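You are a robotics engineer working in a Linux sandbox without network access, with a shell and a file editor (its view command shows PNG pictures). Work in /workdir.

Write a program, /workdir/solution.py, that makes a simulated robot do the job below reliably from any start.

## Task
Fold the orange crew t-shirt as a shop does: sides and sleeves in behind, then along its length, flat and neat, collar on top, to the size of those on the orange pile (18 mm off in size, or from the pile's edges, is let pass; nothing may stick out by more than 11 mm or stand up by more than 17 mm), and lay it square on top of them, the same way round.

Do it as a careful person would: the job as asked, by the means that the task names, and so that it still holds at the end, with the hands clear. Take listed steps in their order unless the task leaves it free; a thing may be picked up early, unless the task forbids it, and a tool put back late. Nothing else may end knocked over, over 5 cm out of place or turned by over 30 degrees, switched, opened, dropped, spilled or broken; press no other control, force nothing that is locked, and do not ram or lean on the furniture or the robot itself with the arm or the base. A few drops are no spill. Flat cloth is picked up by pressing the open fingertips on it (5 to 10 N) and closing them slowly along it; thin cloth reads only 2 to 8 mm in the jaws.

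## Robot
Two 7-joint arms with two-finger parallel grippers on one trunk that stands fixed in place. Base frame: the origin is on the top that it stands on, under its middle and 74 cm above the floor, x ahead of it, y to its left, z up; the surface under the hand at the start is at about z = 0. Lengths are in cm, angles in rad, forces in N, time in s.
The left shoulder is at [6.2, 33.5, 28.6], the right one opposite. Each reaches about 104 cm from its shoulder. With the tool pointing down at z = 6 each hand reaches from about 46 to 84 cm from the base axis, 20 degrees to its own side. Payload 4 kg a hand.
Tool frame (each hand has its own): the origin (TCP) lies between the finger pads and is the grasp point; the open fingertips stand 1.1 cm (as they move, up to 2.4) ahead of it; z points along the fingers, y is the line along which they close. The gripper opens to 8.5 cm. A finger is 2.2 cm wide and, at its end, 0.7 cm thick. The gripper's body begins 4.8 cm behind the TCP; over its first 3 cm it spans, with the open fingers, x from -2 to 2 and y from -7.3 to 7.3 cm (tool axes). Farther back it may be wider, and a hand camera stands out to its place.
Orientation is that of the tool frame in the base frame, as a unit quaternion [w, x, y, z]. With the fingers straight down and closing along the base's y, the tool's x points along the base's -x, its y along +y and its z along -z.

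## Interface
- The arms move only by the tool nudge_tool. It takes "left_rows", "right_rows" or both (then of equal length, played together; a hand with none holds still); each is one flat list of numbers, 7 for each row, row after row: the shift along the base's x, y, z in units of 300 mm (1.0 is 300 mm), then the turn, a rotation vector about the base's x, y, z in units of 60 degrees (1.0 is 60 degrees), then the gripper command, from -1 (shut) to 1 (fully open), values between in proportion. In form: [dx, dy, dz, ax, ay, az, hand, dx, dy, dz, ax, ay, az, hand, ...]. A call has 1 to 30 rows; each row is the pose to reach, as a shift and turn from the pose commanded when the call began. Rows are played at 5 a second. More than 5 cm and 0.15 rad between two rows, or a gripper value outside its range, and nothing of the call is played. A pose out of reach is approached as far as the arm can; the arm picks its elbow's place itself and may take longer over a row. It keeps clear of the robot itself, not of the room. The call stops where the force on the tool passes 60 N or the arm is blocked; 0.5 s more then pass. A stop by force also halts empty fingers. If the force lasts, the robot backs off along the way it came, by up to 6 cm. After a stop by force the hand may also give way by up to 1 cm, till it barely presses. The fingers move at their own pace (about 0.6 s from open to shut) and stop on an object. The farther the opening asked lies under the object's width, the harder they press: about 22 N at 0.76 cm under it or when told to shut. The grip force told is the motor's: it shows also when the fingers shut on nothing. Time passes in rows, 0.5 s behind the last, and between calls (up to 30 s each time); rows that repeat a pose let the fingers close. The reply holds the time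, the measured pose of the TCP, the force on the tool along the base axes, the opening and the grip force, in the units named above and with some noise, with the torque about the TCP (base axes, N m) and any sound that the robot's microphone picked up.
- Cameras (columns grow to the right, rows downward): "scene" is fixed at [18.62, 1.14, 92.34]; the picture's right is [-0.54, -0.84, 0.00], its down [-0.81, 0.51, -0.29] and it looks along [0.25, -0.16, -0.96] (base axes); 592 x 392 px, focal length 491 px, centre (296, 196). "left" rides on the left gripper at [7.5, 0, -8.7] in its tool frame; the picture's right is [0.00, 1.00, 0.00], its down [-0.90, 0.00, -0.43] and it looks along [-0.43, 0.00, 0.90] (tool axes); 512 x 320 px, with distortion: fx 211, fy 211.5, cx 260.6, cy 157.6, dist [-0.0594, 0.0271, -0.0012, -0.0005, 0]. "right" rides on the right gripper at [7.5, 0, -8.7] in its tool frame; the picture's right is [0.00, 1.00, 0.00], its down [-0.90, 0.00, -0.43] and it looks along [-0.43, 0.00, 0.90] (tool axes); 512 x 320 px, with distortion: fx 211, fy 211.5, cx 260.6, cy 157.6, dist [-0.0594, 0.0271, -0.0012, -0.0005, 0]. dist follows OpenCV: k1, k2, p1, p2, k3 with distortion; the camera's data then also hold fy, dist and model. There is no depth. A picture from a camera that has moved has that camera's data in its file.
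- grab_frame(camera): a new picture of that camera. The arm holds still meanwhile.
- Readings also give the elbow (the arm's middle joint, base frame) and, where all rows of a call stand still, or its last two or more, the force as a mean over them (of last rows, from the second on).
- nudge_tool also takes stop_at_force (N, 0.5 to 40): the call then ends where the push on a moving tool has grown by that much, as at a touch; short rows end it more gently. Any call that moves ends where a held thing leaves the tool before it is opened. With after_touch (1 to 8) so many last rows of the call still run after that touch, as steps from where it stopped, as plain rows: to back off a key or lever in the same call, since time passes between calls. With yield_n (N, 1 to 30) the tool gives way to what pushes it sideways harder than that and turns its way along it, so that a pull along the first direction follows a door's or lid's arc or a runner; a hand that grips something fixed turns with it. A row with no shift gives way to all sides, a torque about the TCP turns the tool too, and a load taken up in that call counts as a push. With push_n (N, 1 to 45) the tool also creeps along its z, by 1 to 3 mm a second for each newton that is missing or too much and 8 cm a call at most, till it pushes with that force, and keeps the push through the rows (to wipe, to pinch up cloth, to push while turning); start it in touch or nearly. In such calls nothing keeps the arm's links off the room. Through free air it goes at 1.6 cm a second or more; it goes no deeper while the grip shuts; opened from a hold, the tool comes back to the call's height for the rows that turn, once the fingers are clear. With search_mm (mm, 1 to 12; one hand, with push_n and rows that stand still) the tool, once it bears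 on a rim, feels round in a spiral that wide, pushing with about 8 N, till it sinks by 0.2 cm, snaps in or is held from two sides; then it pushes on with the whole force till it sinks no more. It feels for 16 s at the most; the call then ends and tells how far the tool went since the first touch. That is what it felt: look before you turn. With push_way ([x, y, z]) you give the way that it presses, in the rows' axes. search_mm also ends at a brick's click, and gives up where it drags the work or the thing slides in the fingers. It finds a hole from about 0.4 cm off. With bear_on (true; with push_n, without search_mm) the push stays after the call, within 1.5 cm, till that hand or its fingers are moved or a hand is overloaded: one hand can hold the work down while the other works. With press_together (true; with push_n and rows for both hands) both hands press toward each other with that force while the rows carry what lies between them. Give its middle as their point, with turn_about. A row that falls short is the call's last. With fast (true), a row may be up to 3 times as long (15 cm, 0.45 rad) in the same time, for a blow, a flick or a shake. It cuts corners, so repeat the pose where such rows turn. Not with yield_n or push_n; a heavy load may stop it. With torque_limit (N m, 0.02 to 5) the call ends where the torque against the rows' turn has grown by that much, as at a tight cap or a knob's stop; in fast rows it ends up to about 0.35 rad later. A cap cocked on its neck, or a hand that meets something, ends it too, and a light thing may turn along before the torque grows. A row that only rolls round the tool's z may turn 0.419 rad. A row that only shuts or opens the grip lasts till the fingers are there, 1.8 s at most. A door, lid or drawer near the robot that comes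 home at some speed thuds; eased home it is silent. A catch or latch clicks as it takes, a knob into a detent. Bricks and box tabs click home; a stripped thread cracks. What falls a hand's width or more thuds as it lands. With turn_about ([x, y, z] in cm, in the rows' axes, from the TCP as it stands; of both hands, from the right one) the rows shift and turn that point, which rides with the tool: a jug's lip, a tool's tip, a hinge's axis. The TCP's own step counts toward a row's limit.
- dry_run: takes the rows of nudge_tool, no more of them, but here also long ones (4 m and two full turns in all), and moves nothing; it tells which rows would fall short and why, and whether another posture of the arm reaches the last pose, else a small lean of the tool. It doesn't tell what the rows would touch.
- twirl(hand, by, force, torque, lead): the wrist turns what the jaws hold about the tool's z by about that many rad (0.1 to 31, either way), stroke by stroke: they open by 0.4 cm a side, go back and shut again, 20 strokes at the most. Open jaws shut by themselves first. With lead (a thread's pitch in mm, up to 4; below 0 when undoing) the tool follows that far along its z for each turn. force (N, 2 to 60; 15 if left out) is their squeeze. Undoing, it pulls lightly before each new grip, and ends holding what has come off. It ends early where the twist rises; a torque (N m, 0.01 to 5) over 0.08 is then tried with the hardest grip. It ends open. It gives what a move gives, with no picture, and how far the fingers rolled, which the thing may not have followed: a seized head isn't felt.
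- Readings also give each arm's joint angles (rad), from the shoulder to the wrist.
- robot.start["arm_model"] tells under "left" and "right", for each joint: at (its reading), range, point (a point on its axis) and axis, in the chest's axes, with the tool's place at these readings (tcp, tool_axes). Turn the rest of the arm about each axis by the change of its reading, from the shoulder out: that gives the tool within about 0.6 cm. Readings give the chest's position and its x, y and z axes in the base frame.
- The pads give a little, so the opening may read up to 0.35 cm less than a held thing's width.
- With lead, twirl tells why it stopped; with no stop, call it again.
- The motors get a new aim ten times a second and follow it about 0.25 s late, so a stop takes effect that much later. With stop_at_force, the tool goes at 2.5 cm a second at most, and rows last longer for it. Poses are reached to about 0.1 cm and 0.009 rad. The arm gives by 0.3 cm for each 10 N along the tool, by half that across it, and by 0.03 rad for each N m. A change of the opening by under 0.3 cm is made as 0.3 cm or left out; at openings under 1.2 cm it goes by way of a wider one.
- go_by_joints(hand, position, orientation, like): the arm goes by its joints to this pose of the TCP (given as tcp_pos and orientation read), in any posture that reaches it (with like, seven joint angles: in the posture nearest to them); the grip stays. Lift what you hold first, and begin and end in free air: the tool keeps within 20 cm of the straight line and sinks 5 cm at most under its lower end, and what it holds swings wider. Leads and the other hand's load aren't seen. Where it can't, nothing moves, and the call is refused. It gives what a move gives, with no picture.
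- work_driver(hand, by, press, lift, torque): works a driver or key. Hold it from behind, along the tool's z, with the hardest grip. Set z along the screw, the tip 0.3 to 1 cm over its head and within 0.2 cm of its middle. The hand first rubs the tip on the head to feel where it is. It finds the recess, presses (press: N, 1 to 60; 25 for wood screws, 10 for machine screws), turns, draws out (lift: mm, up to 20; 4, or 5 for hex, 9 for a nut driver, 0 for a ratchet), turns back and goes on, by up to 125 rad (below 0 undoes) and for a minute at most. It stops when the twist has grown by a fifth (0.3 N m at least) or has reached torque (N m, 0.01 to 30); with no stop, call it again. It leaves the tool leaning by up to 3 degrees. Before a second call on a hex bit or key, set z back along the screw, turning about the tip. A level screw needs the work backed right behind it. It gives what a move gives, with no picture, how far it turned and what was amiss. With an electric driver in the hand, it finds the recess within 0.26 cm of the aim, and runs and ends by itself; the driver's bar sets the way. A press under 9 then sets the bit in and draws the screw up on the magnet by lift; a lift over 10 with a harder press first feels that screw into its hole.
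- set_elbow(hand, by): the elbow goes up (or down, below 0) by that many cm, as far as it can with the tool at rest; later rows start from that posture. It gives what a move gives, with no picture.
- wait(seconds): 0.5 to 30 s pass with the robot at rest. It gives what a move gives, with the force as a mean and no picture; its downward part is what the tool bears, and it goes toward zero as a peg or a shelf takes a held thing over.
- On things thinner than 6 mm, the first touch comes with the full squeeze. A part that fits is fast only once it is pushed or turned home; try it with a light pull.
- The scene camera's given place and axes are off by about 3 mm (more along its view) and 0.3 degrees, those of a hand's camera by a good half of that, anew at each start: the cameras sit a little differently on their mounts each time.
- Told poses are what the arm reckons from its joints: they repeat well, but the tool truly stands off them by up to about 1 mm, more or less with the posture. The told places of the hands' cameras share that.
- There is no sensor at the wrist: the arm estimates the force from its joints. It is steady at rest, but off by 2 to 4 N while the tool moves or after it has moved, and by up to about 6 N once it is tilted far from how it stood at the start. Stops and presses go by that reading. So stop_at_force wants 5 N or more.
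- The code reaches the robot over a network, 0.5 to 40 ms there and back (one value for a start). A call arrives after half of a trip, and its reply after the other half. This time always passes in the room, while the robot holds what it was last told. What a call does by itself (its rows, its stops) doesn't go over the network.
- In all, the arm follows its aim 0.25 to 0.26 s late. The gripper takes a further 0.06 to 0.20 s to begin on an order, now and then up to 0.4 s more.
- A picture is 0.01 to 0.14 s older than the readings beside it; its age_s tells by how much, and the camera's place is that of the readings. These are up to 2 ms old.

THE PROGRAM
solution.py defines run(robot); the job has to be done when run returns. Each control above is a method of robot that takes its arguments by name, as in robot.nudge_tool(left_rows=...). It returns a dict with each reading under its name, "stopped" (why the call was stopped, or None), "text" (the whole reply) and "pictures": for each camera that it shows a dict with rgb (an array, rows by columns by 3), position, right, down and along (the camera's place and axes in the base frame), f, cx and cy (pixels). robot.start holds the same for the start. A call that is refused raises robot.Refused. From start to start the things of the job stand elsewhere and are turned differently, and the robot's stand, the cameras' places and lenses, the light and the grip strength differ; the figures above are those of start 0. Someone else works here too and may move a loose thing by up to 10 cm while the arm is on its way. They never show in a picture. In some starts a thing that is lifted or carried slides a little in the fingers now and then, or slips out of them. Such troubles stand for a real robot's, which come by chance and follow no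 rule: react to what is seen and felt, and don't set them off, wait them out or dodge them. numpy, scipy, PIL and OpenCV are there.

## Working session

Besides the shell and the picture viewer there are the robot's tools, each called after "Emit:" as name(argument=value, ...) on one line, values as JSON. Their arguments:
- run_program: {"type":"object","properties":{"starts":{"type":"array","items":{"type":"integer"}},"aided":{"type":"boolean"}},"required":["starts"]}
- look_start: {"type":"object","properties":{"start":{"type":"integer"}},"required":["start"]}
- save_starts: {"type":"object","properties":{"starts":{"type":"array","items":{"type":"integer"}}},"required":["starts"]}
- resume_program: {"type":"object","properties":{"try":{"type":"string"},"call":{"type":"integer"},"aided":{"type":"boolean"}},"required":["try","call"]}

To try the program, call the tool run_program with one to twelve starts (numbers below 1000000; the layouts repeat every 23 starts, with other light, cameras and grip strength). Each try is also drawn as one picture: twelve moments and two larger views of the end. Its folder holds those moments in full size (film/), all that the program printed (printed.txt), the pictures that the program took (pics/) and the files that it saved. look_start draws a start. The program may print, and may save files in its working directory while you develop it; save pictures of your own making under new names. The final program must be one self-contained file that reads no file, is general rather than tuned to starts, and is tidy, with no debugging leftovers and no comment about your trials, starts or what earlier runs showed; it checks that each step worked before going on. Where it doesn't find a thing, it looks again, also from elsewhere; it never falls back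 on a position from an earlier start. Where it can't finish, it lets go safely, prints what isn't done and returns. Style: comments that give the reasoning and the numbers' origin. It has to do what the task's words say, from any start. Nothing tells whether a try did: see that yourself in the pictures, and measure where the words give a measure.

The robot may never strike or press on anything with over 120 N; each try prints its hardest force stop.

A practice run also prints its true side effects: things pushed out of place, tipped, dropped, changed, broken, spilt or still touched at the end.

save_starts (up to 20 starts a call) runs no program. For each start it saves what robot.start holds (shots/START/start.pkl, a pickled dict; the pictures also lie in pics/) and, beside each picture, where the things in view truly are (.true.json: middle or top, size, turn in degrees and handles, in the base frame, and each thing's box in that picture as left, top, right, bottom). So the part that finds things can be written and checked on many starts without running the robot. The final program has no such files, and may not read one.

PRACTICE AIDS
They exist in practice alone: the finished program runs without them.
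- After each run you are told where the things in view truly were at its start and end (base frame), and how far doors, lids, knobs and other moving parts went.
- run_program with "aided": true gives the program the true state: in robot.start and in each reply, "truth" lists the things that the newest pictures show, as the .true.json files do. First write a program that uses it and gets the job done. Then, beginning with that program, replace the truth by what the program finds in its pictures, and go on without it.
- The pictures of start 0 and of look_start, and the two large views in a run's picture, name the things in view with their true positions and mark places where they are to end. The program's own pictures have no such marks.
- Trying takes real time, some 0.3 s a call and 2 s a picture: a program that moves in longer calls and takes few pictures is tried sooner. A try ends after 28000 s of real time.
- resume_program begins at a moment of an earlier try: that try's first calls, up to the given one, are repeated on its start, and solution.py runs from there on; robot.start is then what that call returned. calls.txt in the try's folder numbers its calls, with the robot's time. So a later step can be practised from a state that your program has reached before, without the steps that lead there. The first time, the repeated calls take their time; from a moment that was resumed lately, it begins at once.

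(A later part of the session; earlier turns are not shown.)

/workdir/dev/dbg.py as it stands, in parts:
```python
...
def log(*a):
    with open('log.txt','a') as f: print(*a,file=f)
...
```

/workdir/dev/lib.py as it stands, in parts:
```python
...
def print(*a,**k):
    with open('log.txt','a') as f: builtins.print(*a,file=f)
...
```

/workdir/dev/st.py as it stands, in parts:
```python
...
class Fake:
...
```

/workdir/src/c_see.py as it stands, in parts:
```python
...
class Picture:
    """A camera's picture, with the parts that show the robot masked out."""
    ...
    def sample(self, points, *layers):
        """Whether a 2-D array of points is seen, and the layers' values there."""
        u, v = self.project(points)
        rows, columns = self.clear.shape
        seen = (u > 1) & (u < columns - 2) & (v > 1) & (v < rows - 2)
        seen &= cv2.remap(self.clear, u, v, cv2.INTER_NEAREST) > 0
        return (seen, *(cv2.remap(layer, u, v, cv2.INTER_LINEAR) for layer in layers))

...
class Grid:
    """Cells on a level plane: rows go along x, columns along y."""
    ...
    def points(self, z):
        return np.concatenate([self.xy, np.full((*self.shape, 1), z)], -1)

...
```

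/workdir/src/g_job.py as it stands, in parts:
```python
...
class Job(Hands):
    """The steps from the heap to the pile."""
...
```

```bash
cd /workdir; sed -n 140,260p src/a_base.py; cat src/b_rig.py
```

```text
UPPER_ARM, FOREARM, WRIST_TO_TCP = 42.1, 31.45, 30.95      # from the arm model
CAMERA_PLACE = np.array([7.5, 0.0, -8.7])                   # in the tool frame
CAMERA_PITCH = 25.6             # degrees by which it looks in toward the fingers

# The hand as spheres in the tool frame (x, y, z, radius): fingers, knuckles,
# body, flange, hand camera, and the housing that stands out behind that.
HAND_SPHERES = np.array([
    [0, 1.6, 0.5, 1.6], [0, -1.6, 0.5, 1.6], [0, 3.8, -5.5, 3.0], [0, -3.8, -5.5, 3.0],
    [0, 0, -10.5, 4.3], [0, 0, -17, 4.5], [0, 0, -24, 4.5],
    [7.7, 0, -10, 2.8], [5.5, 2.3, -16.5, 3.0], [5.5, -2.3, -16.5, 3.0]])
ARM_RADII = np.array([5.2] * 4 + [5.2] * 4 + [5.8] + [4.6] * 3 + [5.2])
RADII = np.r_[ARM_RADII, HAND_SPHERES[:, 3]]
N_COLUMN, ELBOW = 4, 8          # the first spheres are the fixed column


class Arm:
    """One arm's kinematics, for many postures at once (rows of seven angles)."""

    def __init__(self, start, hand):
        model = start["arm_model"][hand]
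        chest = np.array(start["chest position"])
        self.reading = np.array(model["at"])
        self.low, self.high = np.array(model["range"]).T
        self.points = np.array(model["point"]) + chest
        self.axes = unit(model["axis"])
        self.tcp = np.array(model["tcp"]) + chest
        self.tool = Rotation.from_matrix(np.array(model["tool_axes"]).T).as_matrix()
        _, self.upright, points, axes = (v[0] for v in self.forward(np.zeros((1, 7))))
        self.shoulder = at(points[0], points[1, 2])
        # Upright, the joints' axes alternate between +-z and +-y.
        self.signs = np.sign(axes[:, 1] + axes[:, 2])

    def forward(self, q):
        """TCP, tool axes, and each joint's point and axis."""
        r, shift = np.tile(np.eye(3), (len(q), 1, 1)), np.zeros((len(q), 3))
        points, axes = [], []
        for i in range(7):
            points.append(r @ self.points[i] + shift)
            axes.append(r @ self.axes[i])
            r = r @ turns(self.axes[i], q[:, i] - self.reading[i])
            shift = points[i] - r @ self.points[i]
        return r @ self.tcp + shift, r @ self.tool, np.stack(points, 1), np.stack(axes, 1)

    def follow(self, q, p, r, steps=2):
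        """Least joint motion to a nearby pose: this is how the arm plays rows."""
        for _ in range(steps):
            tcp, tool, points, axes = self.forward(q)
            error = np.concatenate([(p - tcp) / 100, 0.3 * turn_between(tool, r)], 1)
            jac = np.concatenate([np.cross(axes, tcp[:, None] - points) / 100, 0.3 * axes], 2)
            damped = np.swapaxes(jac, 1, 2) @ jac + 1e-4 * np.eye(6)
            q = q + (jac @ np.linalg.solve(damped, error[..., None]))[..., 0]
            q = np.clip(q, self.low, self.high)
        return q

    def postures(self, p, r, swivel):
        """Elbow-up postures for poses, the elbow swung by `swivel` rad about the
        line from the shoulder to the wrist."""
        def zyz(m):
            return (np.arctan2(m[:, 1, 2], m[:, 0, 2]), np.arccos(np.clip(m[:, 2, 2], -1, 1)),
                    np.arctan2(m[:, 2, 1], -m[:, 2, 0]))

        y = np.array([0.0, 1.0, 0.0])
        line = p - WRIST_TO_TCP * r[:, :, 2] - self.shoulder
        d = np.clip(norm(line), 15.0, UPPER_ARM + FOREARM - 0.1)
        elbow = np.arccos((d ** 2 - UPPER_ARM ** 2 - FOREARM ** 2) / (2 * UPPER_ARM * FOREARM))
        raised = np.arctan2(FOREARM * np.sin(elbow), UPPER_ARM + FOREARM * np.cos(elbow))
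        pitch = np.arccos(unit(line)[:, 2]) - raised
        upper = (Rotation.from_rotvec(unit(line) * swivel[:, None]).as_matrix()
                 @ turns(UP, np.arctan2(line[:, 1], line[:, 0])) @ turns(y, pitch))
        a, b, c = zyz(upper)
        back = np.abs(c) > np.pi / 2            # the same posture with less twist
        first = np.c_[a + np.pi * back, np.where(back, -b, b), c + np.pi * back]
        wrist = zyz(np.swapaxes(upper @ turns(y, elbow), 1, 2) @ r @ self.upright.T)
        q = np.c_[first, elbow, np.column_stack(wrist)] * self.signs
        return self.follow((q + np.pi) % (2 * np.pi) - np.pi, p, r, 3)

    def spheres(self, q):
        """Centres of the spheres (see RADII) that stand for the arm and hand."""
        tcp, tool, points, _ = self.forward(q)
        shoulder, elbow, wrist = points[:, 1], points[:, 3], points[:, 5]
        arm = [self.shoulder * [1, 1, f] + 0 * tcp for f in (0.1, 0.4, 0.7, 1.0)]
        arm += [shoulder + (elbow - shoulder) * f for f in (0.2, 0.4, 0.6, 0.8, 1.0)]
        arm += [elbow + (wrist - elbow) * f for f in (0.25, 0.5, 0.75, 1.0)]
        hand = tcp[:, None] + HAND_SPHERES[:, :3] @ np.swapaxes(tool, 1, 2)
        return np.concatenate([np.stack(arm, 1), hand], 1)

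    def outward(self, xy):
        return unit(np.asarray(xy)[:2] - self.shoulder[:2])

    def easy_lean(self, p, wish=(0.0, 0.0), way=None, limit=90.0):
        """The lean of the tool (a vector as in tool_down) nearest to `wish` with which
        the arm is at ease at p: elbow neither stretched nor shut nor behind the
        shoulder, wrist not bent to its stop. It departs from `wish` by `limit`
        degrees at most, along `way` (else toward or away from the shoulder)."""
        change = np.arange(-limit, limit + 1, 2.0)
        leans = wish + change[:, None] * (self.outward(p) if way is None else way)
        size = np.radians(norm(leans))
        pointing = np.c_[unit(leans) * np.sin(size)[:, None], -np.cos(size)]
        line = p - WRIST_TO_TCP * pointing - self.shoulder
        d = norm(line)
        elbow = np.arccos(np.clip((d ** 2 - UPPER_ARM ** 2 - FOREARM ** 2)
                                  / (2 * UPPER_ARM * FOREARM), -1, 1))
        out = unit(line[:, :2])
        pitch = np.arctan2((line[:, :2] * self.outward(p)).sum(1), line[:, 2]) - np.arctan2(
            FOREARM * np.sin(elbow), UPPER_ARM + FOREARM * np.cos(elbow))
        forearm = np.c_[out * np.sin(pitch + elbow)[:, None], np.cos(pitch + elbow)]
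        wrist = np.arccos(np.clip((forearm * pointing).sum(1), -1, 1))
        cost = (np.radians(np.abs(change)) + short(70, d) + short(d, 31)
                + 20 * short(1.8, wrist) + 5 * short(pitch, 0))
        return leans[np.argmin(cost)]


# -------------------------------------------------------------------- motion

ROW_SHIFT, ROW_TURN = 4.8, 0.14     # just under a row's limits (5 cm, 0.15 rad)
SWIVELS = np.array([0.0, 0.3, -0.3, 0.6, -0.6, 0.9, -0.9])


class Plan:
    """For each hand that takes part: its poses, the posture to begin in, and a note
    on which of its ways was picked. A plan for cloth also has the hands' holds, the
    frame that it ends in, and its kind."""
    holds = frame = kind = None

    def __init__(self, cost, poses, postures, notes):
        self.cost, self.poses, self.postures, self.notes = cost, poses, postures, notes

    def __len__(self):
        return len(next(iter(self.poses.values())))

    def leg(self, k):
        return {h: poses[k] for h, poses in self.poses.items()}


def attempt(planner, *arguments):
    """What a planner finds, or None."""
    try:
        return planner(*arguments)
    except Trouble:
        return None


def cheapest(plans):
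    return min(filter(None, plans), key=lambda plan: plan.cost, default=None)


class Rig:
    """The two arms: checks moves on the model, then plays them."""

    def __init__(self, robot):
        self.robot = robot
        self.reply = robot.start
        self.arms = {h: Arm(robot.start, h) for h in HANDS}
        self.walls = []             # (normal, offset): the room is where normal . xy < offset
        self.block = None           # the pile, while the hands are to keep off it
        self.aim = {h: self.pose(h) for h in HANDS}
        self.grip = {h: OPEN for h in HANDS}

    # Readings

    def pose(self, hand):
        w, x, y, z = self.reply[hand + "_orientation"]
        return np.array(self.reply[hand + "_tcp_pos"]), Rotation.from_quat([x, y, z, w]).as_matrix()

    def joints(self, hand):
        return np.array([self.reply[hand + "_joint angles"]])

    def spheres(self, hand):
        return self.arms[hand].spheres(self.joints(hand))

    def force(self, hand):
        return np.array(self.reply[hand + "_wrist_force"])

    def opening(self, hand):
        return self.reply[hand + "_opening"]

    # Checking moves. Costs under 1 are comfort; from 1 on a move is not made.

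    @contextlib.contextmanager
    def on_pile(self):
        """Within this, moves may touch the pile."""
        pile, self.block = self.block, None
        try:
            yield
        finally:
            self.block = pile

    def strain(self, hand, q, spheres):
        """Cost of postures: joints near their stops, links near the walls, the top, the
        pile or the camera's mast, the hand near its own column."""
        arm = self.arms[hand]
        margin = np.minimum(q - arm.low, arm.high - q)
        cost = (short(margin, 0.2) / 0.15).max(1) ** 2
        moving, radii = spheres[:, N_COLUMN:], RADII[N_COLUMN:]
        # With the wrist nearly straight, the true elbow may swing 14 cm off the model's.
        stray = np.interp(np.abs(q[:, 5:6]), (0.5, 0.9), (14, 0)) * (np.arange(N_COLUMN, len(RADII)) == ELBOW)
        for normal, offset in self.walls:
            gap = offset - moving[..., :2] @ normal - radii - stray
            cost += (short(gap.min(1), 8.0) / 5.0) ** 2
        gap = spheres[:, len(ARM_RADII) + 4:, 2] - HAND_SPHERES[4:, 3]      # all but the fingers
        cost += (short(gap.min(1), 4.5) / 2.5) ** 2
        # The mast's foot stands on the base axis, 6 cm in radius and 15 cm high; its
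        # pole rises 9 cm behind that.
        foot = norm(moving - np.clip(moving, [-9, 0, 0], [0, 0, 12])) - 6.0
        pole = norm(moving[..., :2] - (-9, 0)) - 4.0
        cost += (short((np.minimum(foot, pole) - radii).min(1), 4.0) / 3.0) ** 2
        if self.block:
            gap = np.hypot(short(0, self.block.distance(moving[..., :2])), short(self.block.top, moving[..., 2])) - radii
            cost += (short(gap.min(1), 3.0) / 2.5) ** 2
        hand_part = spheres[:, len(ARM_RADII):]
        gap = (norm(hand_part[:, :, None] - spheres[:, None, :N_COLUMN + 2])
               - HAND_SPHERES[:, 3, None] - RADII[:N_COLUMN + 2])
        cost += (short(gap.min((1, 2)), 5.0) / 3.0) ** 2
        return cost

    @staticmethod
    def crowding(a, b):
        """Cost of the two arms' nearness; they are to stay 2 cm apart."""
        gap = norm(a[:, :, None] - b[:, None]) - RADII[:, None] - RADII
        return (short(gap.min((1, 2)), 7.0) / 5.0) ** 2

    def trial(self, hand, ways, start=None):
        """Play one hand's ways, each (price, poses, note), on the model, from every
        elbow place (or from the posture `start`). Returns the playable ones, best
        first, as (cost, way, first posture, spheres at each pose)."""
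        if not ways:
            return []
        arm, swivels = self.arms[hand], SWIVELS if start is None else SWIVELS[:1]
        p, r = (np.repeat([[pose[i] for pose in way[1]] for way in ways], len(swivels), 0) for i in (0, 1))
        swivel = np.tile(swivels, len(ways))
        first = q = arm.postures(p[:, 0], r[:, 0], swivel) if start is None else np.repeat(start, len(p), 0)
        worst, track = np.zeros(len(p)), []
        for k in range(p.shape[1]):
            j = max(k - 1, 0)
            shift, turn = p[:, k] - p[:, j], turn_between(r[:, j], r[:, k])
            # Steps of 15 cm or 0.5 rad are short enough for the linear model.
            parts = int(max(norm(shift).max() / 15, norm(turn).max() / 0.5)) + 1
            for f in np.arange(1, parts + 1) / parts:
                goal = p[:, j] + shift * f
                q = arm.follow(q, goal, Rotation.from_rotvec(turn * f).as_matrix() @ r[:, j], 3)
                spheres = arm.spheres(q)
                missed = short(0.3, norm(arm.forward(q)[0] - goal)) * 3
                worst = np.maximum(worst, self.strain(hand, q, spheres) + missed)
                if worst.min() >= 1:
                    return []
            track.append(spheres)
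        cost = worst + 0.1 * swivel ** 2 + np.repeat([way[0] for way in ways], len(swivels))
        cost = np.where(worst < 1, cost + 0.02 * np.abs(first - self.joints(hand)).max(1), np.inf)
        rank = cost.reshape(len(ways), -1).argsort(1).argsort(1).ravel()    # of each way, the three best
        track = np.stack(track, 1)
        return [(cost[i], ways[i // len(swivels)], first[i], track[i])
                for i in np.argsort(cost) if worst[i] < 1 and rank[i] < 3]

    def rehearse(self, ways, breadth=24):
        """The best plan from ways for one hand or both, or None."""
        tried = {}
        for h in ways:
            tried[h] = self.trial(h, ways[h])[:breadth]
            if not tried[h]:
                return None
        best, least = None, np.inf
        for picks in itertools.product(*tried.values()):
            cost = sum(pick[0] for pick in picks)
            if cost < least and len(picks) == 2:
                near = self.crowding(picks[0][3], picks[1][3]).max()
                cost += near if near < 1 else np.inf
            if cost < least:
                best, least = dict(zip(ways, picks)), cost
        if best is None:
            return None
        return Plan(least, {h: v[1][1] for h, v in best.items()}, {h: v[2] for h, v in best.items()},
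                    {h: v[1][2] for h, v in best.items()})

    def choose(self, prices, build, traits=None, tries=100):
        """Rehearse candidates, the cheapest first; build(i) gives one's ways. Those whose
        traits are like a tried one's are put back. Returns the index and the plan of the best."""
        found, order = None, np.array(prices, float)
        while tries > 0 and order.min() < (found[1].cost - 0.05 if found else 12.0):
            i = order.argmin()
            order[i], tries = np.inf, tries - 1
            if traits is not None:
                order += 0.15 * (norm(traits - traits[i]) < 1)
            plan = self.rehearse(build(i))
            if plan:
                plan.cost += prices[i]
                if found is None or plan.cost < found[1].cost:
                    found = (i, plan)
                if plan.cost < prices[i] + 3:
                    tries = min(tries, 20)
        if found is None:
            raise Trouble("the arms do not reach")
        return found

    def reach(self, hand, xy, way=None, z=2.0, wish=0.0, limit=36.0):
        """A rough price for a hand at xy, z. Its wrist should be 31 to 69 cm from the
        shoulder; for that the tool may lean along `way` (else as it likes), best by
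        `wish` degrees. The columns and the mast's foot want 18 cm."""
        shoulder = self.arms[hand].shoulder
        line = xy - shoulder[:2]
        ahead = norm(line) if way is None else dot(line, way)
        lean = np.linspace(-limit, limit, 13)
        back, up = WRIST_TO_TCP * heading(lean).T[::-1]
        d = np.sqrt(dot(line, line)[..., None] - 2 * ahead[..., None] * back + back ** 2 + (z + up - shoulder[2]) ** 2)
        price = (short(d, 31) / 4) ** 2 + (short(69, d) / 3.5) ** 2 + ((lean - wish) / 70) ** 2
        return (price.min(-1) + (short(norm(line), 18) / 6) ** 2 + (short(np.hypot(norm(xy), z), 19) / 6) ** 2
                + (short(norm(xy - self.arms[OTHER[hand]].shoulder[:2]), 18) / 4) ** 2)

    def tangle(self, places):
        """A rough price for both hands at once: seen from above, the arms should stay
        20 cm apart and not cross."""
        gaps, crossed = [], True
        for hand, side in zip(HANDS, (1, -1)):
            own, other = (places[h] - self.arms[hand].shoulder[:2] for h in (hand, OTHER[hand]))
            gaps.append(norm(other - own * np.clip(dot(other, own) / dot(own, own), 0, 1)[..., None]))
            crossed = crossed & (side * dot(other, left_of(own)) > 0)
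        return (short(np.minimum(*gaps) * np.where(crossed, -1, 1), 20) / 13) ** 2

    # Playing moves

    def play(self, *legs, **options):
        """Straight legs, one after the other. A leg maps a hand to (place, axes,
        opening), where None or nothing keeps a value; "step" shortens its rows and
        "rows" is their least number. Returns why the arms stopped early, or None."""
        hands = [h for h in HANDS if any(h in leg for leg in legs)]
        now = {h: (*self.aim[h], self.grip[h]) for h in hands}
        path = []
        for leg in legs:
            new = {h: tuple(old if value is None else value for value, old
                            in zip((*leg.get(h, ()), None, None, None), now[h])) for h in hands}
            turn = {h: turn_between(now[h][1], new[h][1]) for h in hands}
            size = 3 if options.get("fast") else 1
            n = max(max(norm(new[h][0] - now[h][0]) / leg.get("step", ROW_SHIFT * size),
                        norm(turn[h]) / (ROW_TURN * size)) for h in hands)
            n = max(int(np.ceil(n)), leg.get("rows", 1))
            for f in np.arange(1, n + 1) / n:
                path.append({h: (now[h][0] + (new[h][0] - now[h][0]) * f,
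                                 Rotation.from_rotvec(turn[h] * f).as_matrix() @ now[h][1],
                                 now[h][2] + (new[h][2] - now[h][2]) * f) for h in hands})
            now = new
        for i in range(0, len(path), 30):
            part = path[i:i + 30]
            rows = {h + "_rows": [float(v) for p, r, w in (row[h] for row in part) for v in (
                *((p - self.aim[h][0]) / 30), *(turn_between(self.aim[h][1], r) / (np.pi / 3)),
                np.clip(2 * w / OPEN - 1, -1, 1))] for h in hands}
            self.reply = self.robot.nudge_tool(**rows, **options)
            stopped = self.reply["stopped"]
            for h in hands:
                p, r, self.grip[h] = part[-1][h]
                self.aim[h] = (p, r)
                if norm(self.pose(h)[0] - p) > 2.0 or norm(turn_between(self.pose(h)[1], r)) > 0.12:
                    stopped = stopped or "the pose was not reached"
            if stopped:
                self.aim = {h: self.pose(h) for h in HANDS}
                return stopped
        return None

    def withdraw(self, *legs):
        """Move hands that are meant to be empty: cloth leaving them is no fault."""
        for leg in legs:
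            stopped = self.play(leg)
            if stopped and "left the tool" in stopped:
                stopped = self.play(leg)
            if stopped:
                raise Trouble(stopped)

    def move(self, *legs, **options):
        stopped = self.play(*legs, **options)
        if stopped:
            raise Trouble(stopped)

    def swing(self, hand, q):
        """Take an empty hand to a posture by its joints; where the robot finds no way
        for that, by rows along the joints' straight way."""
        now = self.joints(hand)
        places, axes = self.arms[hand].forward(now + (q - now) * np.linspace(0.1, 1, 10)[:, None])[:2]
        p, r = places[-1], axes[-1]
        x, y, z, w = Rotation.from_matrix(r).as_quat()
        try:
            self.reply = self.robot.go_by_joints(
                hand=hand, position=p.tolist(), orientation=[w, x, y, z], like=q.tolist())
        except self.robot.Refused:
            return self.move(*({hand: pose} for pose in zip(places, axes)))
        self.aim[hand] = (p, r)
        if self.reply["stopped"] or norm(self.pose(hand)[0] - p) > 1.5:
            self.aim[hand] = self.pose(hand)
            raise Trouble(self.reply["stopped"] or "the posture was not reached")

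    def way_cost(self, hand, q0, q1, other):
        """Cost of the joints' straight way past the other arm's spheres."""
        q = q0 + (q1 - q0) * np.linspace(0, 1, 13)[1:, None]
        spheres = self.arms[hand].spheres(q)
        low = short((spheres[:, N_COLUMN:, 2] - RADII[N_COLUMN:]).min(1), 6.0) / 2
        return (self.strain(hand, q, spheres) + self.crowding(spheres, other) + low).max()

    def rests(self, hand):
        """Postures in which a hand is out of the way, on its own side."""
        arm = self.arms[hand]
        side = np.sign(arm.shoulder[1])
        poses = []
        for azimuth, height in itertools.product((0, 20, -15, 45, 70), (35, 50)):
            out = heading(side * azimuth)
            p = at(arm.shoulder[:2] + 42 * out, height)
            poses.append((p, tool_down(-left_of(out), arm.easy_lean(p))))
        p, r = (np.array(v) for v in zip(*poses))
        return arm.postures(p, r, np.zeros(len(p)))

    def take_up(self, postures):
        """Bring the empty hands into postures, one after the other and if need be
        by way of a rest, so that neither meets the other."""
        now = {h: self.joints(h)[0] for h in HANDS}
        routes = [[(h, postures[h]) for h in order] for order in itertools.permutations(postures)]
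        routes += [[(h, q)] + route for route in list(routes) for h in HANDS for q in self.rests(h)]

        def cost(route):
            q, total = dict(now), 0.05 * len(route)
            for h, goal in route:
                total += self.way_cost(h, q[h], goal, self.arms[OTHER[h]].spheres(q[OTHER[h]][None]))
                q[h] = goal
            return total

        direct = min(routes[:len(postures)], key=cost)
        for h, goal in direct if cost(direct) < 0.6 else min(routes, key=cost):
            if np.abs(goal - self.joints(h)[0]).max() > 0.01:
                self.swing(h, goal)

    def make_room(self, hand, q, poses):
        """A posture for the other hand that is clear of this one's coming poses."""
        arm, track = self.arms[hand], [q[None]]
        for (p0, r0), (p1, r1) in zip(poses, poses[1:]):
            for f in (0.25, 0.5, 0.75, 1.0):
                r = Rotation.from_rotvec(turn_between(r0, r1) * f).as_matrix() @ r0
                track.append(arm.follow(track[-1], (p0 + (p1 - p0) * f)[None], r[None], 3))
        swept = arm.spheres(np.concatenate(track))
        other = OTHER[hand]
        options = np.concatenate([self.joints(other), self.rests(other)])
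        spheres = self.arms[other].spheres(options)
        cost = [self.crowding(swept, s[None]).max() for s in spheres]
        cost = cost + self.strain(other, options, spheres) + 0.002 * np.arange(len(options))
        return options[np.argmin(cost)]

    def begin(self, plan):
        """Take up a plan's first poses; a hand without a part makes room."""
        postures = dict(plan.postures)
        if len(postures) == 1:
            (hand, poses), = plan.poses.items()
            postures[OTHER[hand]] = self.make_room(hand, postures[hand], poses)
        self.take_up(postures)

    def raise_elbows(self):
        """An elbow that is swung far out may be near a wall; straight up it is not."""
        for h, arm in self.arms.items():
            p, r = self.pose(h)
            top = arm.spheres(arm.postures(p[None], r[None], np.zeros(1)))[0, ELBOW, 2]
            if top - self.reply[h + "_elbow"][2] > 3:
                self.reply = self.robot.set_elbow(hand=h, by=float(top - self.reply[h + "_elbow"][2] - 1))

    def picture(self, camera):
        pic = dict(self.robot.grab_frame(camera=camera)["pictures"][camera])
        return Picture(pic, camera, {h: self.spheres(h)[0] for h in HANDS})
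```

```bash
cd /workdir; for d in runs/08[4-9]* runs/09*; do if grep -q "^TRUTH" $d/log.txt 2>/dev/null; then echo "== $d"; grep -E "NOTE onpile|^TRUTH|RESULT" $d/log.txt | cut -c1-230; fi; done; cat runs/088_start557/printed.txt | tail -5; ls runs/088_start557 | head -50
```

```text
== runs/084_start539
TRUTH c [-0.  -0.8] top 8.3 corners [[9.6, -11.4], [9.5, 9.2], [-5.5, 11.4], [-11.8, -10.9]] own [[-11.9, -7.5], [-6.0, 3.0], [-4.1, -1.1], [-4.9, 0.2], [-9.3, 0.9]] pile moved [-0.1 -0.3]
NOTE onpile [0.3, 1.5, -1.1, 1.8] [1.1, -0.9, -0.9, 2.0] -2.3 0.92 cpu 2
TRUTH c [ 0.1 -0.6] top 7.6 corners [[10.3, -11.2], [10.4, 9.3], [-6.0, 11.4], [-11.8, -10.7]] own [[-11.9, -7.4], [-6.0, 3.0], [-3.9, -0.8], [-5.0, 0.1], [-9.2, 1.0]] pile moved [-0.1 -0.3]
NOTE onpile [-0.0, 1.5, -0.8, 1.7] [0.5, -0.9, 0.3, 2.7] -5.1 0.93 cpu 3
RESULT True True
== runs/085_start531
TRUTH c [ 1.4 -0.9] top 8.3 corners [[11.4, 10.0], [-9.3, 5.9], [-8.9, -12.8], [11.6, -10.7]] own [[-9.7, -9.2], [-6.6, 0.9], [-3.6, -3.8], [-2.9, 1.7], [-9.8, -0.0]] pile moved [-0.2 -0. ]
NOTE onpile [-0.9, 1.6, 0.3, 1.1] [-0.4, -0.4, 0.3, 0.9] 3.2 0.92 cpu 2
TRUTH c [ 1.7 -0.8] top 7.8 corners [[12.0, 9.9], [-9.9, 6.5], [-8.9, -12.6], [12.0, -10.5]] own [[-9.6, -9.1], [-6.4, 0.8], [-3.3, -3.8], [-2.6, 1.4], [-9.9, 0.5]] pile moved [-0.2 -0. ]
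NOTE onpile [-0.9, 1.5, 0.8, 0.8] [-1.1, -1.3, 1.2, 1.8] 1.5 0.92 cpu 3
RESULT True True
== runs/086_start539
TRUTH c [-0.6 -0.8] top 8.7 corners [[9.4, -11.6], [9.0, 8.7], [-8.9, 11.4], [-11.7, -11.2]] own [[-12.3, -6.4], [-8.6, 7.0], [-4.1, -1.2], [-5.1, 0.8], [-11.8, 1.0]] pile moved [-0.2 -0.1]
NOTE onpile [1.1, 2.1, -1.1, 1.3] [1.4, 0.1, -0.8, 1.5] -4.6 0.93 cpu 2
TRUTH c [-0.6 -0.5] top 7.4 corners [[9.9, -11.0], [9.2, 8.9], [-9.1, 11.9], [-11.9, -11.1]] own [[-12.4, -6.3], [-8.9, 7.2], [-4.2, -1.1], [-5.1, 0.7], [-12.0, 1.0]] pile moved [-0.2 -0.1]
NOTE onpile [1.0, 1.3, -1.0, 1.6] [0.9, -0.5, 0.2, 2.8] -7.7 0.93 cpu 3
RESULT True False
== runs/087_start531
TRUTH c [1.2 0.8] top 8.2 corners [[11.3, 11.5], [-8.1, 11.8], [-9.0, -10.9], [11.3, -9.1]] own [[-9.8, -6.5], [-9.5, 4.7], [-3.7, -2.2], [-2.5, 3.3], [-10.4, 1.1]] pile moved [-0.1 -0.3]
NOTE onpile [-0.5, 0.2, 0.2, 1.3] [-0.4, -0.9, 0.4, 1.5] 4.1 0.91 cpu 2
TRUTH c [1.5 1.2] top 7.5 corners [[12.3, 11.6], [-8.7, 11.8], [-9.0, -10.7], [11.8, -8.6]] own [[-9.7, -6.3], [-9.5, 5.4], [-3.4, -2.2], [-2.5, 3.4], [-10.1, 1.2]] pile moved [-0.1 -0.3]
NOTE onpile [-0.5, -0.0, 0.8, 1.5] [-1.1, -2.0, 1.0, 2.5] 2.8 0.92 cpu 3
RESULT True False
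== runs/088_start556
TRUTH c [ 0.8 -3.3] top 8.1 corners [[9.8, -13.2], [8.8, 6.3], [-8.3, 8.7], [-10.2, -11.3]] own [[-10.1, -5.8], [-5.9, 6.8], [-4.6, 0.2], [-1.5, -1.4], [-11.8, -1.5]] pile moved [-0.2  1.4]
NOTE onpile [-0.4, 1.3, -1.0, 0.6] [0.1, 2.0] [0.4, -0.4] -1.0 0.89 cpu 110
RESULT not done the shirt would not come out neat enough
== runs/088_start557
TRUTH c [1.2 0.6] top 7.7 corners [[11.6, -8.6], [10.9, 10.5], [-9.1, 10.8], [-8.5, -10.2]] own [[-10.5, -5.7], [-8.6, 3.8], [-3.0, -0.8], [-3.3, 2.8], [-9.9, 2.0]] pile moved [-0.2 -0.2]
NOTE onpile [-0.9, -0.2, -0.5, 0.2] [0.6, 0.8] [0.9, 0.9] -1.1 0.93 cpu 112
RESULT done
== runs/088_start563
TRUTH c [ 1.  -0.4] top 8.3 corners [[11.6, -9.9], [8.7, 9.2], [-9.0, 10.4], [-6.8, -12.2]] own [[-9.4, -9.1], [-4.8, 3.9], [-4.5, -4.8], [-3.6, 1.0], [-9.8, 2.5]] pile moved [-0.4  0.1]
NOTE onpile [-1.4, 1.3, -0.2, 0.5] [1.2, 1.3] [1.2, 1.0] -0.5 0.93 cpu 125
RESULT done
== runs/088_start564
TRUTH c [0.9 1.2] top 7.3 corners [[11.7, 11.2], [-8.9, 12.8], [-11.1, -10.2], [11.4, -7.9]] own [[-11.3, -6.5], [-9.2, 4.1], [-3.5, -2.3], [-4.9, 3.4], [-9.9, 3.1]] pile moved [-0.1 -0.1]
NOTE onpile [-0.8, -0.1, 0.1, 2.0] [0.8, 2.0] [0.9, 1.8] -3.0 0.92 cpu 113
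RESULT not done the shirt would not come out neat enough
== runs/088_start568
TRUTH c [ 0.1 -0.5] top 8.4 corners [[9.7, -11.5], [9.8, 9.3], [-8.6, 11.6], [-11.1, -9.1]] own [[-6.9, -11.6], [-7.0, 8.4], [-4.1, -3.2], [-5.1, 1.5], [-10.5, 1.7]] pile moved [-0.  -0.1]
NOTE onpile [-0.1, 1.6, -1.4, 0.9] [1.1, 1.6] [0.5, 1.0] -6.5 0.92 cpu 117
RESULT done
== runs/088_start574
TRUTH c [ 0.7 -0.6] top 7.4 corners [[11.3, -10.3], [10.5, 8.5], [-9.2, 10.5], [-9.8, -10.5]] own [[-11.1, -3.4], [-8.3, 4.4], [-4.3, -1.5], [-4.0, 2.0], [-11.1, 0.8]] pile moved [-0.3 -0.1]
NOTE onpile [-0.3, 0.4, -0.4, -0.4] [0.3, 0.9] [0.6, 0.1] -2.2 0.93 cpu 118
RESULT done
calls.txt
film
film.png
log.txt
pics
pics.pkl
plan_02_lay.png
plan_04_lay.png
plan_06_lay.png
plan_08_lay.png
plan_10_lay.png
plan_11_lay.png
plan_13_tuck.png
plan_16_slide.png
plan_18_slide.png
plan_20_pull.png
printed.txt
solution.py
states.pkl
top_01_heap.png
top_03_lane.png
top_05_lane.png
top_07_diag.png
top_09_side.png
top_12_strip.png
top_14_tucked.png
top_15_packet.png
top_17_packet.png
top_19_packet.png
top_21_onpile.png
```

```bash
cd /workdir; cat src/c_see.py; grep -n "pic\[" runs/088_start557/log.txt | tail -8 | cut -c1-120; ls runs/088_start557/pics | tail -12
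```

```text
# -------------------------------------------------------------------- seeing

CELL = 0.25                         # cm for each cell of a top view

# The log of red over green does not change with shade. Over the bare top's, the
# cloth's is higher by 0.43 and the floor's by up to 0.18; the print's is lower.
# With that, the log of green over blue rises 0.6 times as much for cloth and floor
# alike; the white print's falls short of this by 0.18, a blurred edge's by 0.07.
CLOTH_RED, YELLOW_FOR_RED, PRINT_PALE = 0.43, 0.6, 0.18

# Where a hand's own open fingers show in its camera (pixels), with a margin.
OWN_FINGERS = np.array([(0, 262), (45, 243), (118, 228), (160, 182), (196, 182), (198, 228),
                        (180, 290), (342, 290), (324, 228), (326, 182), (362, 182), (404, 228),
                        (477, 243), (512, 256), (512, 320), (0, 320)])


class Picture:
    """A camera's picture, with the parts that show the robot masked out."""

    def __init__(self, data, camera, spheres):
        self.data, self.camera, self.rgb = data, camera, data["rgb"]
        self.eye = np.array(data["position"], float)
        logs = np.log(cv2.GaussianBlur(self.rgb.astype(np.float32), (0, 0), 0.7) + 4)
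        self.redness = logs[..., 0] - logs[..., 1]
        self.yellowness = logs[..., 1] - logs[..., 2]
        self.clear = np.ones(self.redness.shape, np.uint8)
        if camera in HANDS:
            cv2.fillPoly(self.clear, [OWN_FINGERS], 0)
        ball = unit([v for v in itertools.product((-1, 0, 1), repeat=3) if any(v)])
        for hand, centres in spheres.items():
            count = len(ARM_RADII) if hand == camera else len(RADII)
            for i in range(count):
                pair = [i, max(i - 1, 0)] if i < len(ARM_RADII) else [i]
                self.clear[self.covered(np.concatenate([centres[k] + ball * (RADII[k] + 1.2) for k in pair]))] = 0

    def covered(self, points):
        """The pixels that the hull of some points covers."""
        u, v = self.project(points)
        pixels, mask = np.c_[u, v][u > -9000], np.zeros(self.clear.shape, np.uint8)
        if len(pixels) > 2:
            cv2.fillConvexPoly(mask, cv2.convexHull(np.round(pixels).astype(np.int32)), 1)
        return mask > 0

    def project(self, points):
        """Pixel columns and rows of points; far outside for those not in front."""
        c = self.data
        d = np.asarray(points, float) - self.eye
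        depth = d @ np.array(c["along"])
        x, y = (d @ np.array(c[axis]) / np.maximum(depth, 1e-3) for axis in ("right", "down"))
        r2 = x * x + y * y
        bad = (depth < 1.0) | (r2 > 4.0)
        k1, k2, p1, p2, k3 = c.get("dist", [0.0] * 5)
        r2 = np.minimum(r2, 4.0)
        k = 1 + r2 * (k1 + r2 * (k2 + r2 * k3))
        u = c["f"] * (x * k + 2 * p1 * x * y + p2 * (r2 + 2 * x * x)) + c["cx"]
        v = c.get("fy", c["f"]) * (y * k + p1 * (r2 + 2 * y * y) + 2 * p2 * x * y) + c["cy"]
        return np.where(bad, -1e4, u).astype(np.float32), np.where(bad, -1e4, v).astype(np.float32)

    def sample(self, points, *layers):
        """Whether a 2-D array of points is seen, and the layers' values there."""
        u, v = self.project(points)
        rows, columns = self.clear.shape
        seen = (u > 1) & (u < columns - 2) & (v > 1) & (v < rows - 2)
        seen &= cv2.remap(self.clear, u, v, cv2.INTER_NEAREST) > 0
        return (seen, *(cv2.remap(layer, u, v, cv2.INTER_LINEAR) for layer in layers))

    def coarseness(self, points):
        """How many cm of a level plane go on one pixel at these points."""
        d = points - self.eye
        return np.abs(d @ np.array(self.data["along"])) ** 1.5 / np.sqrt(np.abs(d[..., 2])) / self.data["f"]


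class Grid:
    """Cells on a level plane: rows go along x, columns along y."""

    def __init__(self, low, high, cell=CELL):
        self.low, self.cell = np.array(low, float), cell
        self.xy = np.stack(np.meshgrid(*(np.arange(a, b, cell) for a, b in zip(low, high)),
                                       indexing="ij"), -1)
        self.shape = self.xy.shape[:2]

    def points(self, z):
        return np.concatenate([self.xy, np.full((*self.shape, 1), z)], -1)

    def read(self, layer, xy, order=1):
        index = (np.asarray(xy) - self.low) / self.cell
        return ndimage.map_coordinates(layer, np.moveaxis(index.reshape(-1, 2), -1, 0), np.float32,
                                       order=order, mode="nearest").reshape(index.shape[:-1])

    def depth(self, mask):
        """Signed distance to a mask's rim in cm, positive inside."""
        inside, outside = (cv2.distanceTransform(m.astype(np.uint8), cv2.DIST_L2, 5) for m in (mask, ~mask))
        return np.clip(np.where(mask, inside - 0.5, 0.5 - outside) * self.cell, -200, 200)

    def disc(self, radius):
        n = 2 * int(round(radius / self.cell)) + 1
        return cv2.getStructuringElement(cv2.MORPH_ELLIPSE, (n, n))

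    def morph(self, mask, operation, radius):
        return cv2.morphologyEx(mask.astype(np.uint8), operation, self.disc(radius)) > 0

    def piece(self, mask, xy):
        """The connected part of a mask that lies nearest to a point."""
        labels = ndimage.label(mask)[0]
        return labels == labels.flat[np.where(mask, norm(self.xy - xy), np.inf).argmin()]

    def outline(self, mask):
        contours = cv2.findContours(mask.astype(np.uint8), cv2.RETR_EXTERNAL, cv2.CHAIN_APPROX_NONE)[0]
        return max(contours, key=len)[:, 0, ::-1] * self.cell + self.low


class TopView:
    """Pictures laid together on a level plane: which cells are known, which show
    cloth, and how much print. `ignore` gives the corners of a thing to leave out."""

    def __init__(self, pictures, bench, centre, half, z, ignore=None, cell=CELL):
        self.pictures, self.z = pictures, z
        self.grid = grid = Grid(centre - half, centre + half, cell)
        points = grid.points(z)
        layers = []
        for pic in pictures:
            seen, red, yellow, rgb = pic.sample(points, pic.redness, pic.yellowness, pic.rgb)
            if ignore is not None:
                seen &= pic.sample(points, pic.covered(ignore).astype(np.float32))[1] < 0.5
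            red, yellow = (layer - wood for layer, wood in zip((red, yellow), bench.wood_colour(pic)))
            red = np.where(rgb[..., 0] > 240, np.maximum(red, yellow / YELLOW_FOR_RED), red)    # red is overexposed
            pale = (YELLOW_FOR_RED * red - yellow) * (rgb[..., 1] > 0.7 * np.median(pic.rgb[..., 1]))
            # A slanting view is as bad as a coarse one: it shifts whatever stands up.
            slant = norm(points[..., :2] - pic.eye[:2]) / (pic.eye[2] - z)
            unsure = 0.0 if pic.camera in HANDS else 0.15       # the scene camera is the worse mounted
            layers.append((red, pale, np.where(seen, pic.coarseness(points) + 0.25 * slant + unsure, np.inf)))
        reds, pales, coarse = (np.array(layer) for layer in zip(*layers))
        best = coarse.min(0)
        self.known = np.isfinite(best)
        # Cloth is where all good views show it; that drops the sides of raised folds.
        self.red = np.where(self.known, np.where(coarse <= 1.25 * best, reds, np.inf).min(0), 0.0)
        self.on_top = bench.depth(grid.xy) > 0
        orange = grid.morph(self.red > CLOTH_RED * np.where(self.on_top, 0.5, 0.7), cv2.MORPH_OPEN, 0.5)
        # The print makes pale holes and notches in the orange.
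        red, pale = (np.take_along_axis(layer, coarse.argmin(0)[None], 0)[0] for layer in (reds, pales))
        pale = grid.morph(self.known & (pale > 0.65 * PRINT_PALE), cv2.MORPH_OPEN, 0.5) & (grid.depth(orange) > -5)
        printed = ndimage.binary_propagation(pale & grid.morph(orange, cv2.MORPH_CLOSE, 3.0), mask=pale)
        self.cloth = ndimage.binary_fill_holes(grid.morph(orange | printed, cv2.MORPH_CLOSE, 1.0)) & self.known
        inner = grid.morph(self.cloth, cv2.MORPH_ERODE, 1.0) & (grid.depth(printed) > -4)
        self.print = np.clip((0.7 - red / CLOTH_RED) / 0.5, 0, 1) * (inner | printed)


def view_ways(arm, target, height, long_way=None):
    """Ways (as in Rig.trial) for the hand's camera to have the target in the middle
    of the picture's clear upper part (15 degrees over its axis), from as nearly
    straight above as may be and with `long_way` across the picture."""
    out = arm.outward(target)
    ups = heading(bearing(out) + np.array([0, 30, -30, 60, -60]))
    if long_way is not None:
        ups = heading(bearing(long_way) + np.array([90, -90, 70, -70, 110, -110]))
    ways = []
    for up, back, aside in itertools.product(ups, (0, 8, -8, 16, -16, 26, 38), (0, 10, -10, 20, -20)):
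        eye = at(target - out * back + left_of(out) * aside, height)
        sight = unit(at(target) - eye)
        right = unit(np.cross(sight, at(up)))
        z = spin(right, CAMERA_PITCH - 15) @ sight
        r = np.column_stack([np.cross(right, z), right, z])
        skew = 0 if long_way is None else abs(up @ long_way)
        ways.append(((back ** 2 + aside ** 2) / 800 + 0.5 * skew, [(eye - r @ CAMERA_PLACE, r)], None))
    return ways
150:#120 pic[24] left  [[30.4, 4.9, 0.2], [36.4, 3.2, 0.3], [29.5, -1.5, 0.5], [33.0, -2.5, 0.9]] [34.8, 4.4, 0.6] 0.25 
151:#121 pic[25] right  [[30.4, 4.9, 0.2], [36.4, 3.2, 0.3], [29.5, -1.5, 0.5], [33.0, -2.5, 0.9]] [34.8, 4.4, 0.6] 0.25
155:#124 pic[26] left  [[30.4, 4.9, 0.2], [36.4, 3.2, 0.3], [29.5, -1.5, 0.5], [33.0, -2.5, 0.9]] [34.8, 4.4, 0.6] 0.25 
173:#138 pic[27] left  [[50.9, 32.1, 0.1], [55.0, 36.6, 0.1], [55.7, 28.7, 0.6], [58.0, 31.2, 0.9]] [53.3, 36.1, 0.2] 0.
177:#140 pic[28] left  [[50.9, 32.1, 0.1], [55.0, 36.6, 0.1], [55.7, 28.7, 0.6], [58.0, 31.2, 0.9]] [53.3, 36.1, 0.2] 0.
192:#152 pic[29] left  [[49.5, 30.1, 0.1], [52.8, 35.9, 0.1], [55.3, 28.1, 0.6], [56.7, 31.3, 0.9]] [50.7, 34.4, 0.2] 0.
198:#154 pic[30] left  [[49.5, 30.1, 0.1], [52.8, 35.9, 0.1], [55.3, 28.1, 0.6], [56.7, 31.3, 0.9]] [50.7, 34.4, 0.2] 0.
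210:#166 pic[31] left  [[62.6, 51.4, 4.3], [69.5, 58.3, 4.3], [71.5, 51.3, 4.7], [73.3, 54.5, 5.3]] [67.4, 57.5, 4.3] 0.
151_left.json
151_left.png
167_left.json
167_left.png
169_left.json
169_left.png
182_left.json
182_left.png
184_left.json
184_left.png
197_left.json
197_left.png
```

```bash
cd /workdir; python3 - <<'X'
import cv2,numpy as np,glob
ims=[]
for s in (557,563,568,574):
    f=sorted(glob.glob(f'runs/088_start{s}/pics/*.png'))
    ims.append(np.vstack([cv2.resize(cv2.imread(x),None,fx=1,fy=1) for x in f[-3:]]))
cv2.imwrite('dev/v.png',np.hstack(ims))
X
```

```text
(no output)
```

View /workdir/dev/v.png

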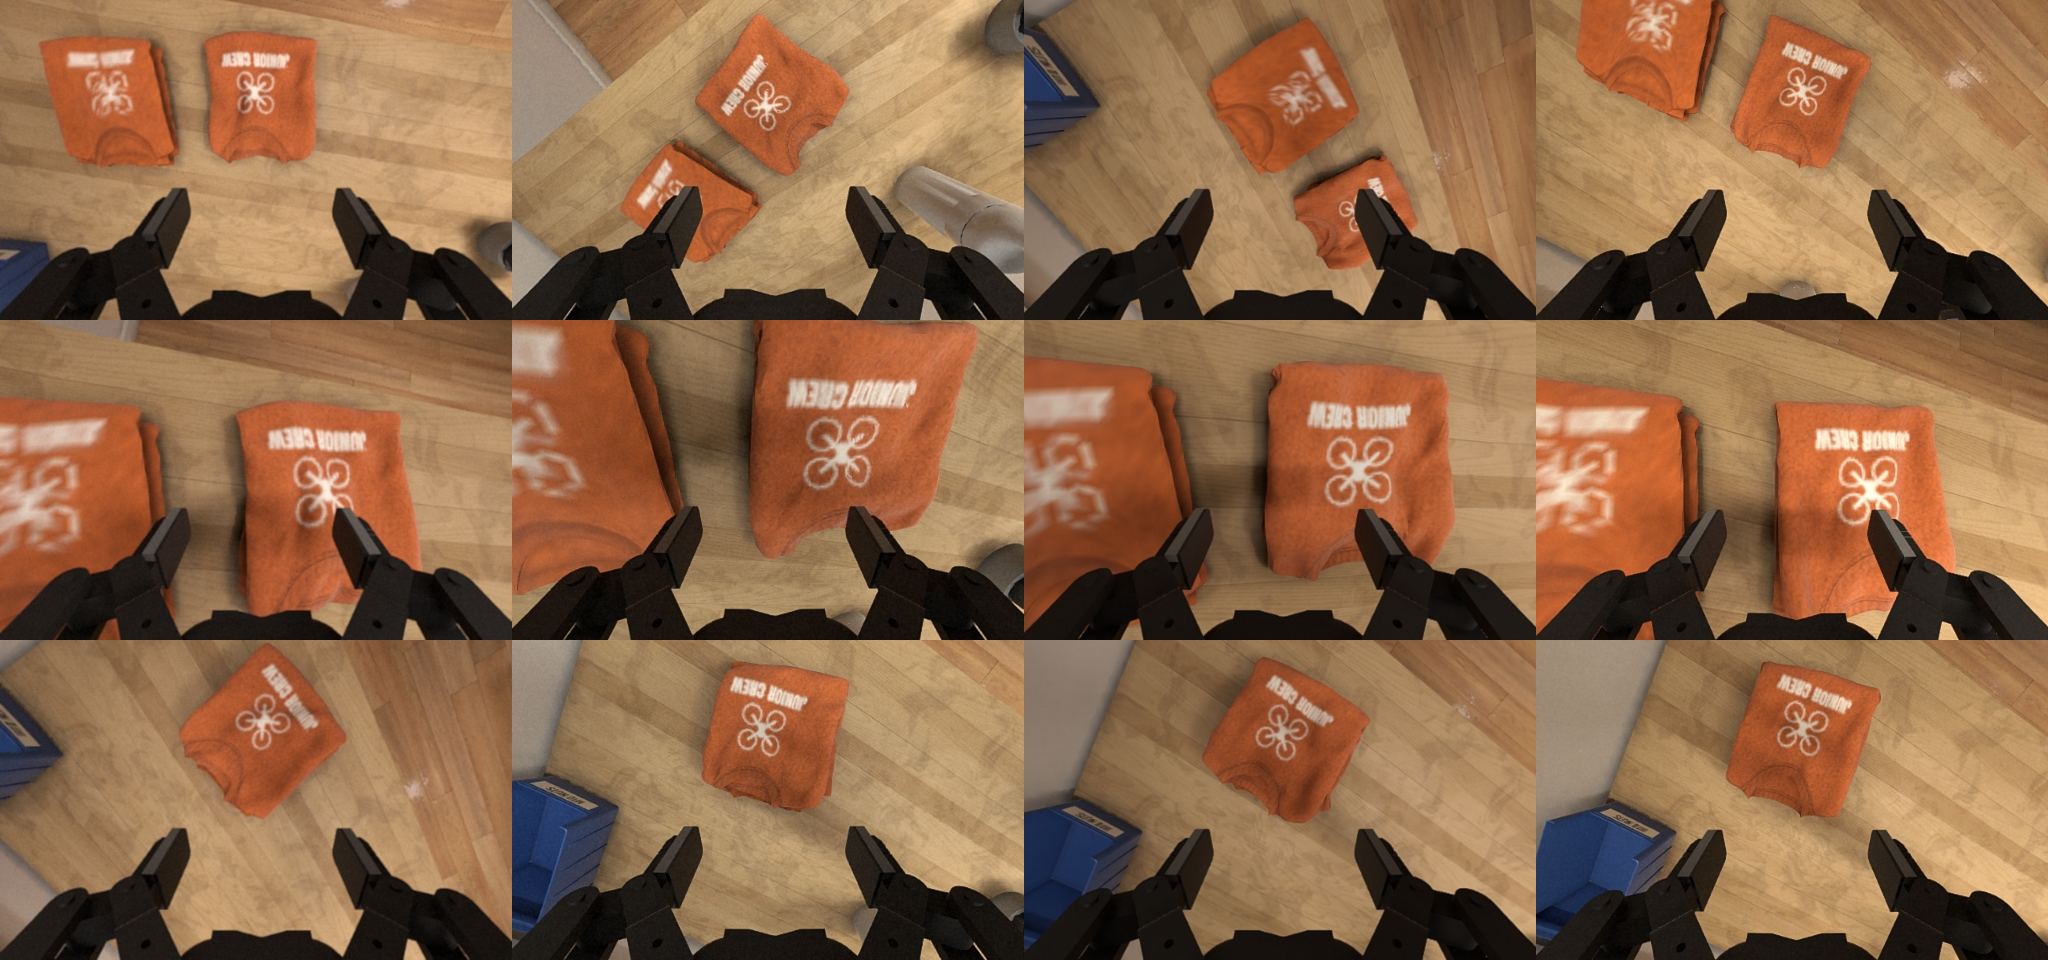

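```bash
cd /workdir/dev; export OMP_NUM_THREADS=1; cat > t44.py <<'X'
from st import *
def sweep(pics,centre,half,zs,win=1.0,cell=.15,lo=.12,hi=.6):
    g=Grid(centre-half,centre+half,cell); out=[]
    L=[np.log(p.rgb.astype('f4').sum(-1)+10) for p in pics]
    G=lambda a,s:cv2.GaussianBlur(a,(0,0),s/cell)
    for z in zs:
        P=g.points(z); A=[];S=[]
        for p,l in zip(pics,L):
            seen,a=p.sample(P,l); a=G(a,lo)-G(a,hi); a=a/np.sqrt(G(a*a,hi)+1e-6); A.append(a*seen); S.append(seen)
        out.append(np.mean([G(A[a]*A[b],win) for a,b in itertools.combinations(range(len(A)),2)],0))
    out=np.array(out); return g,zs[out.argmax(0)],out.max(0)
if __name__=='__main__':
  ims=[]
  for n in (557,563,568,574):
    P=pickle.load(open(f'/workdir/runs/088_start{n}/pics.pkl','rb')); j=Job(Fake(n))
    pics=[Picture(P[i][2],P[i][1],{}) for i in (-3,-2)]; t=P[-2][2]['truth']['shirt']; c=np.array(t['centre'][:2]); print(n,t['top_z'],[p.eye.round(1) for p in pics])
    g,h,q=sweep(pics,c,16,np.arange(-1,6,.15),1.0)
    rgb=pics[1].sample(g.points(2.),pics[1].rgb)[1][...,::-1]
    ims.append(np.vstack([cv2.resize(x,(400,400)) for x in (rgb,cv2.applyColorMap(np.clip(h/5*255,0,255).astype('u1'),cv2.COLORMAP_TURBO),cv2.cvtColor(np.clip(q*255,0,255).astype('u1'),cv2.COLOR_GRAY2BGR))]))
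  cv2.imwrite('v.png',np.hstack(ims))
X
python3 t44.py
```

```text
557 3.6 [array([59. , 27.4, 42. ]), array([66. , 36.8, 22.8])]
563 3.7 [array([39.9, 21.6, 42. ]), array([51.8, 28.9, 19.9])]
568 4.3 [array([68. , 54. , 41.9]), array([61.4, 38.8, 21.9])]
574 4.3 [array([53.2, 26.9, 42. ]), array([59.3, 36.8, 22.8])]
```

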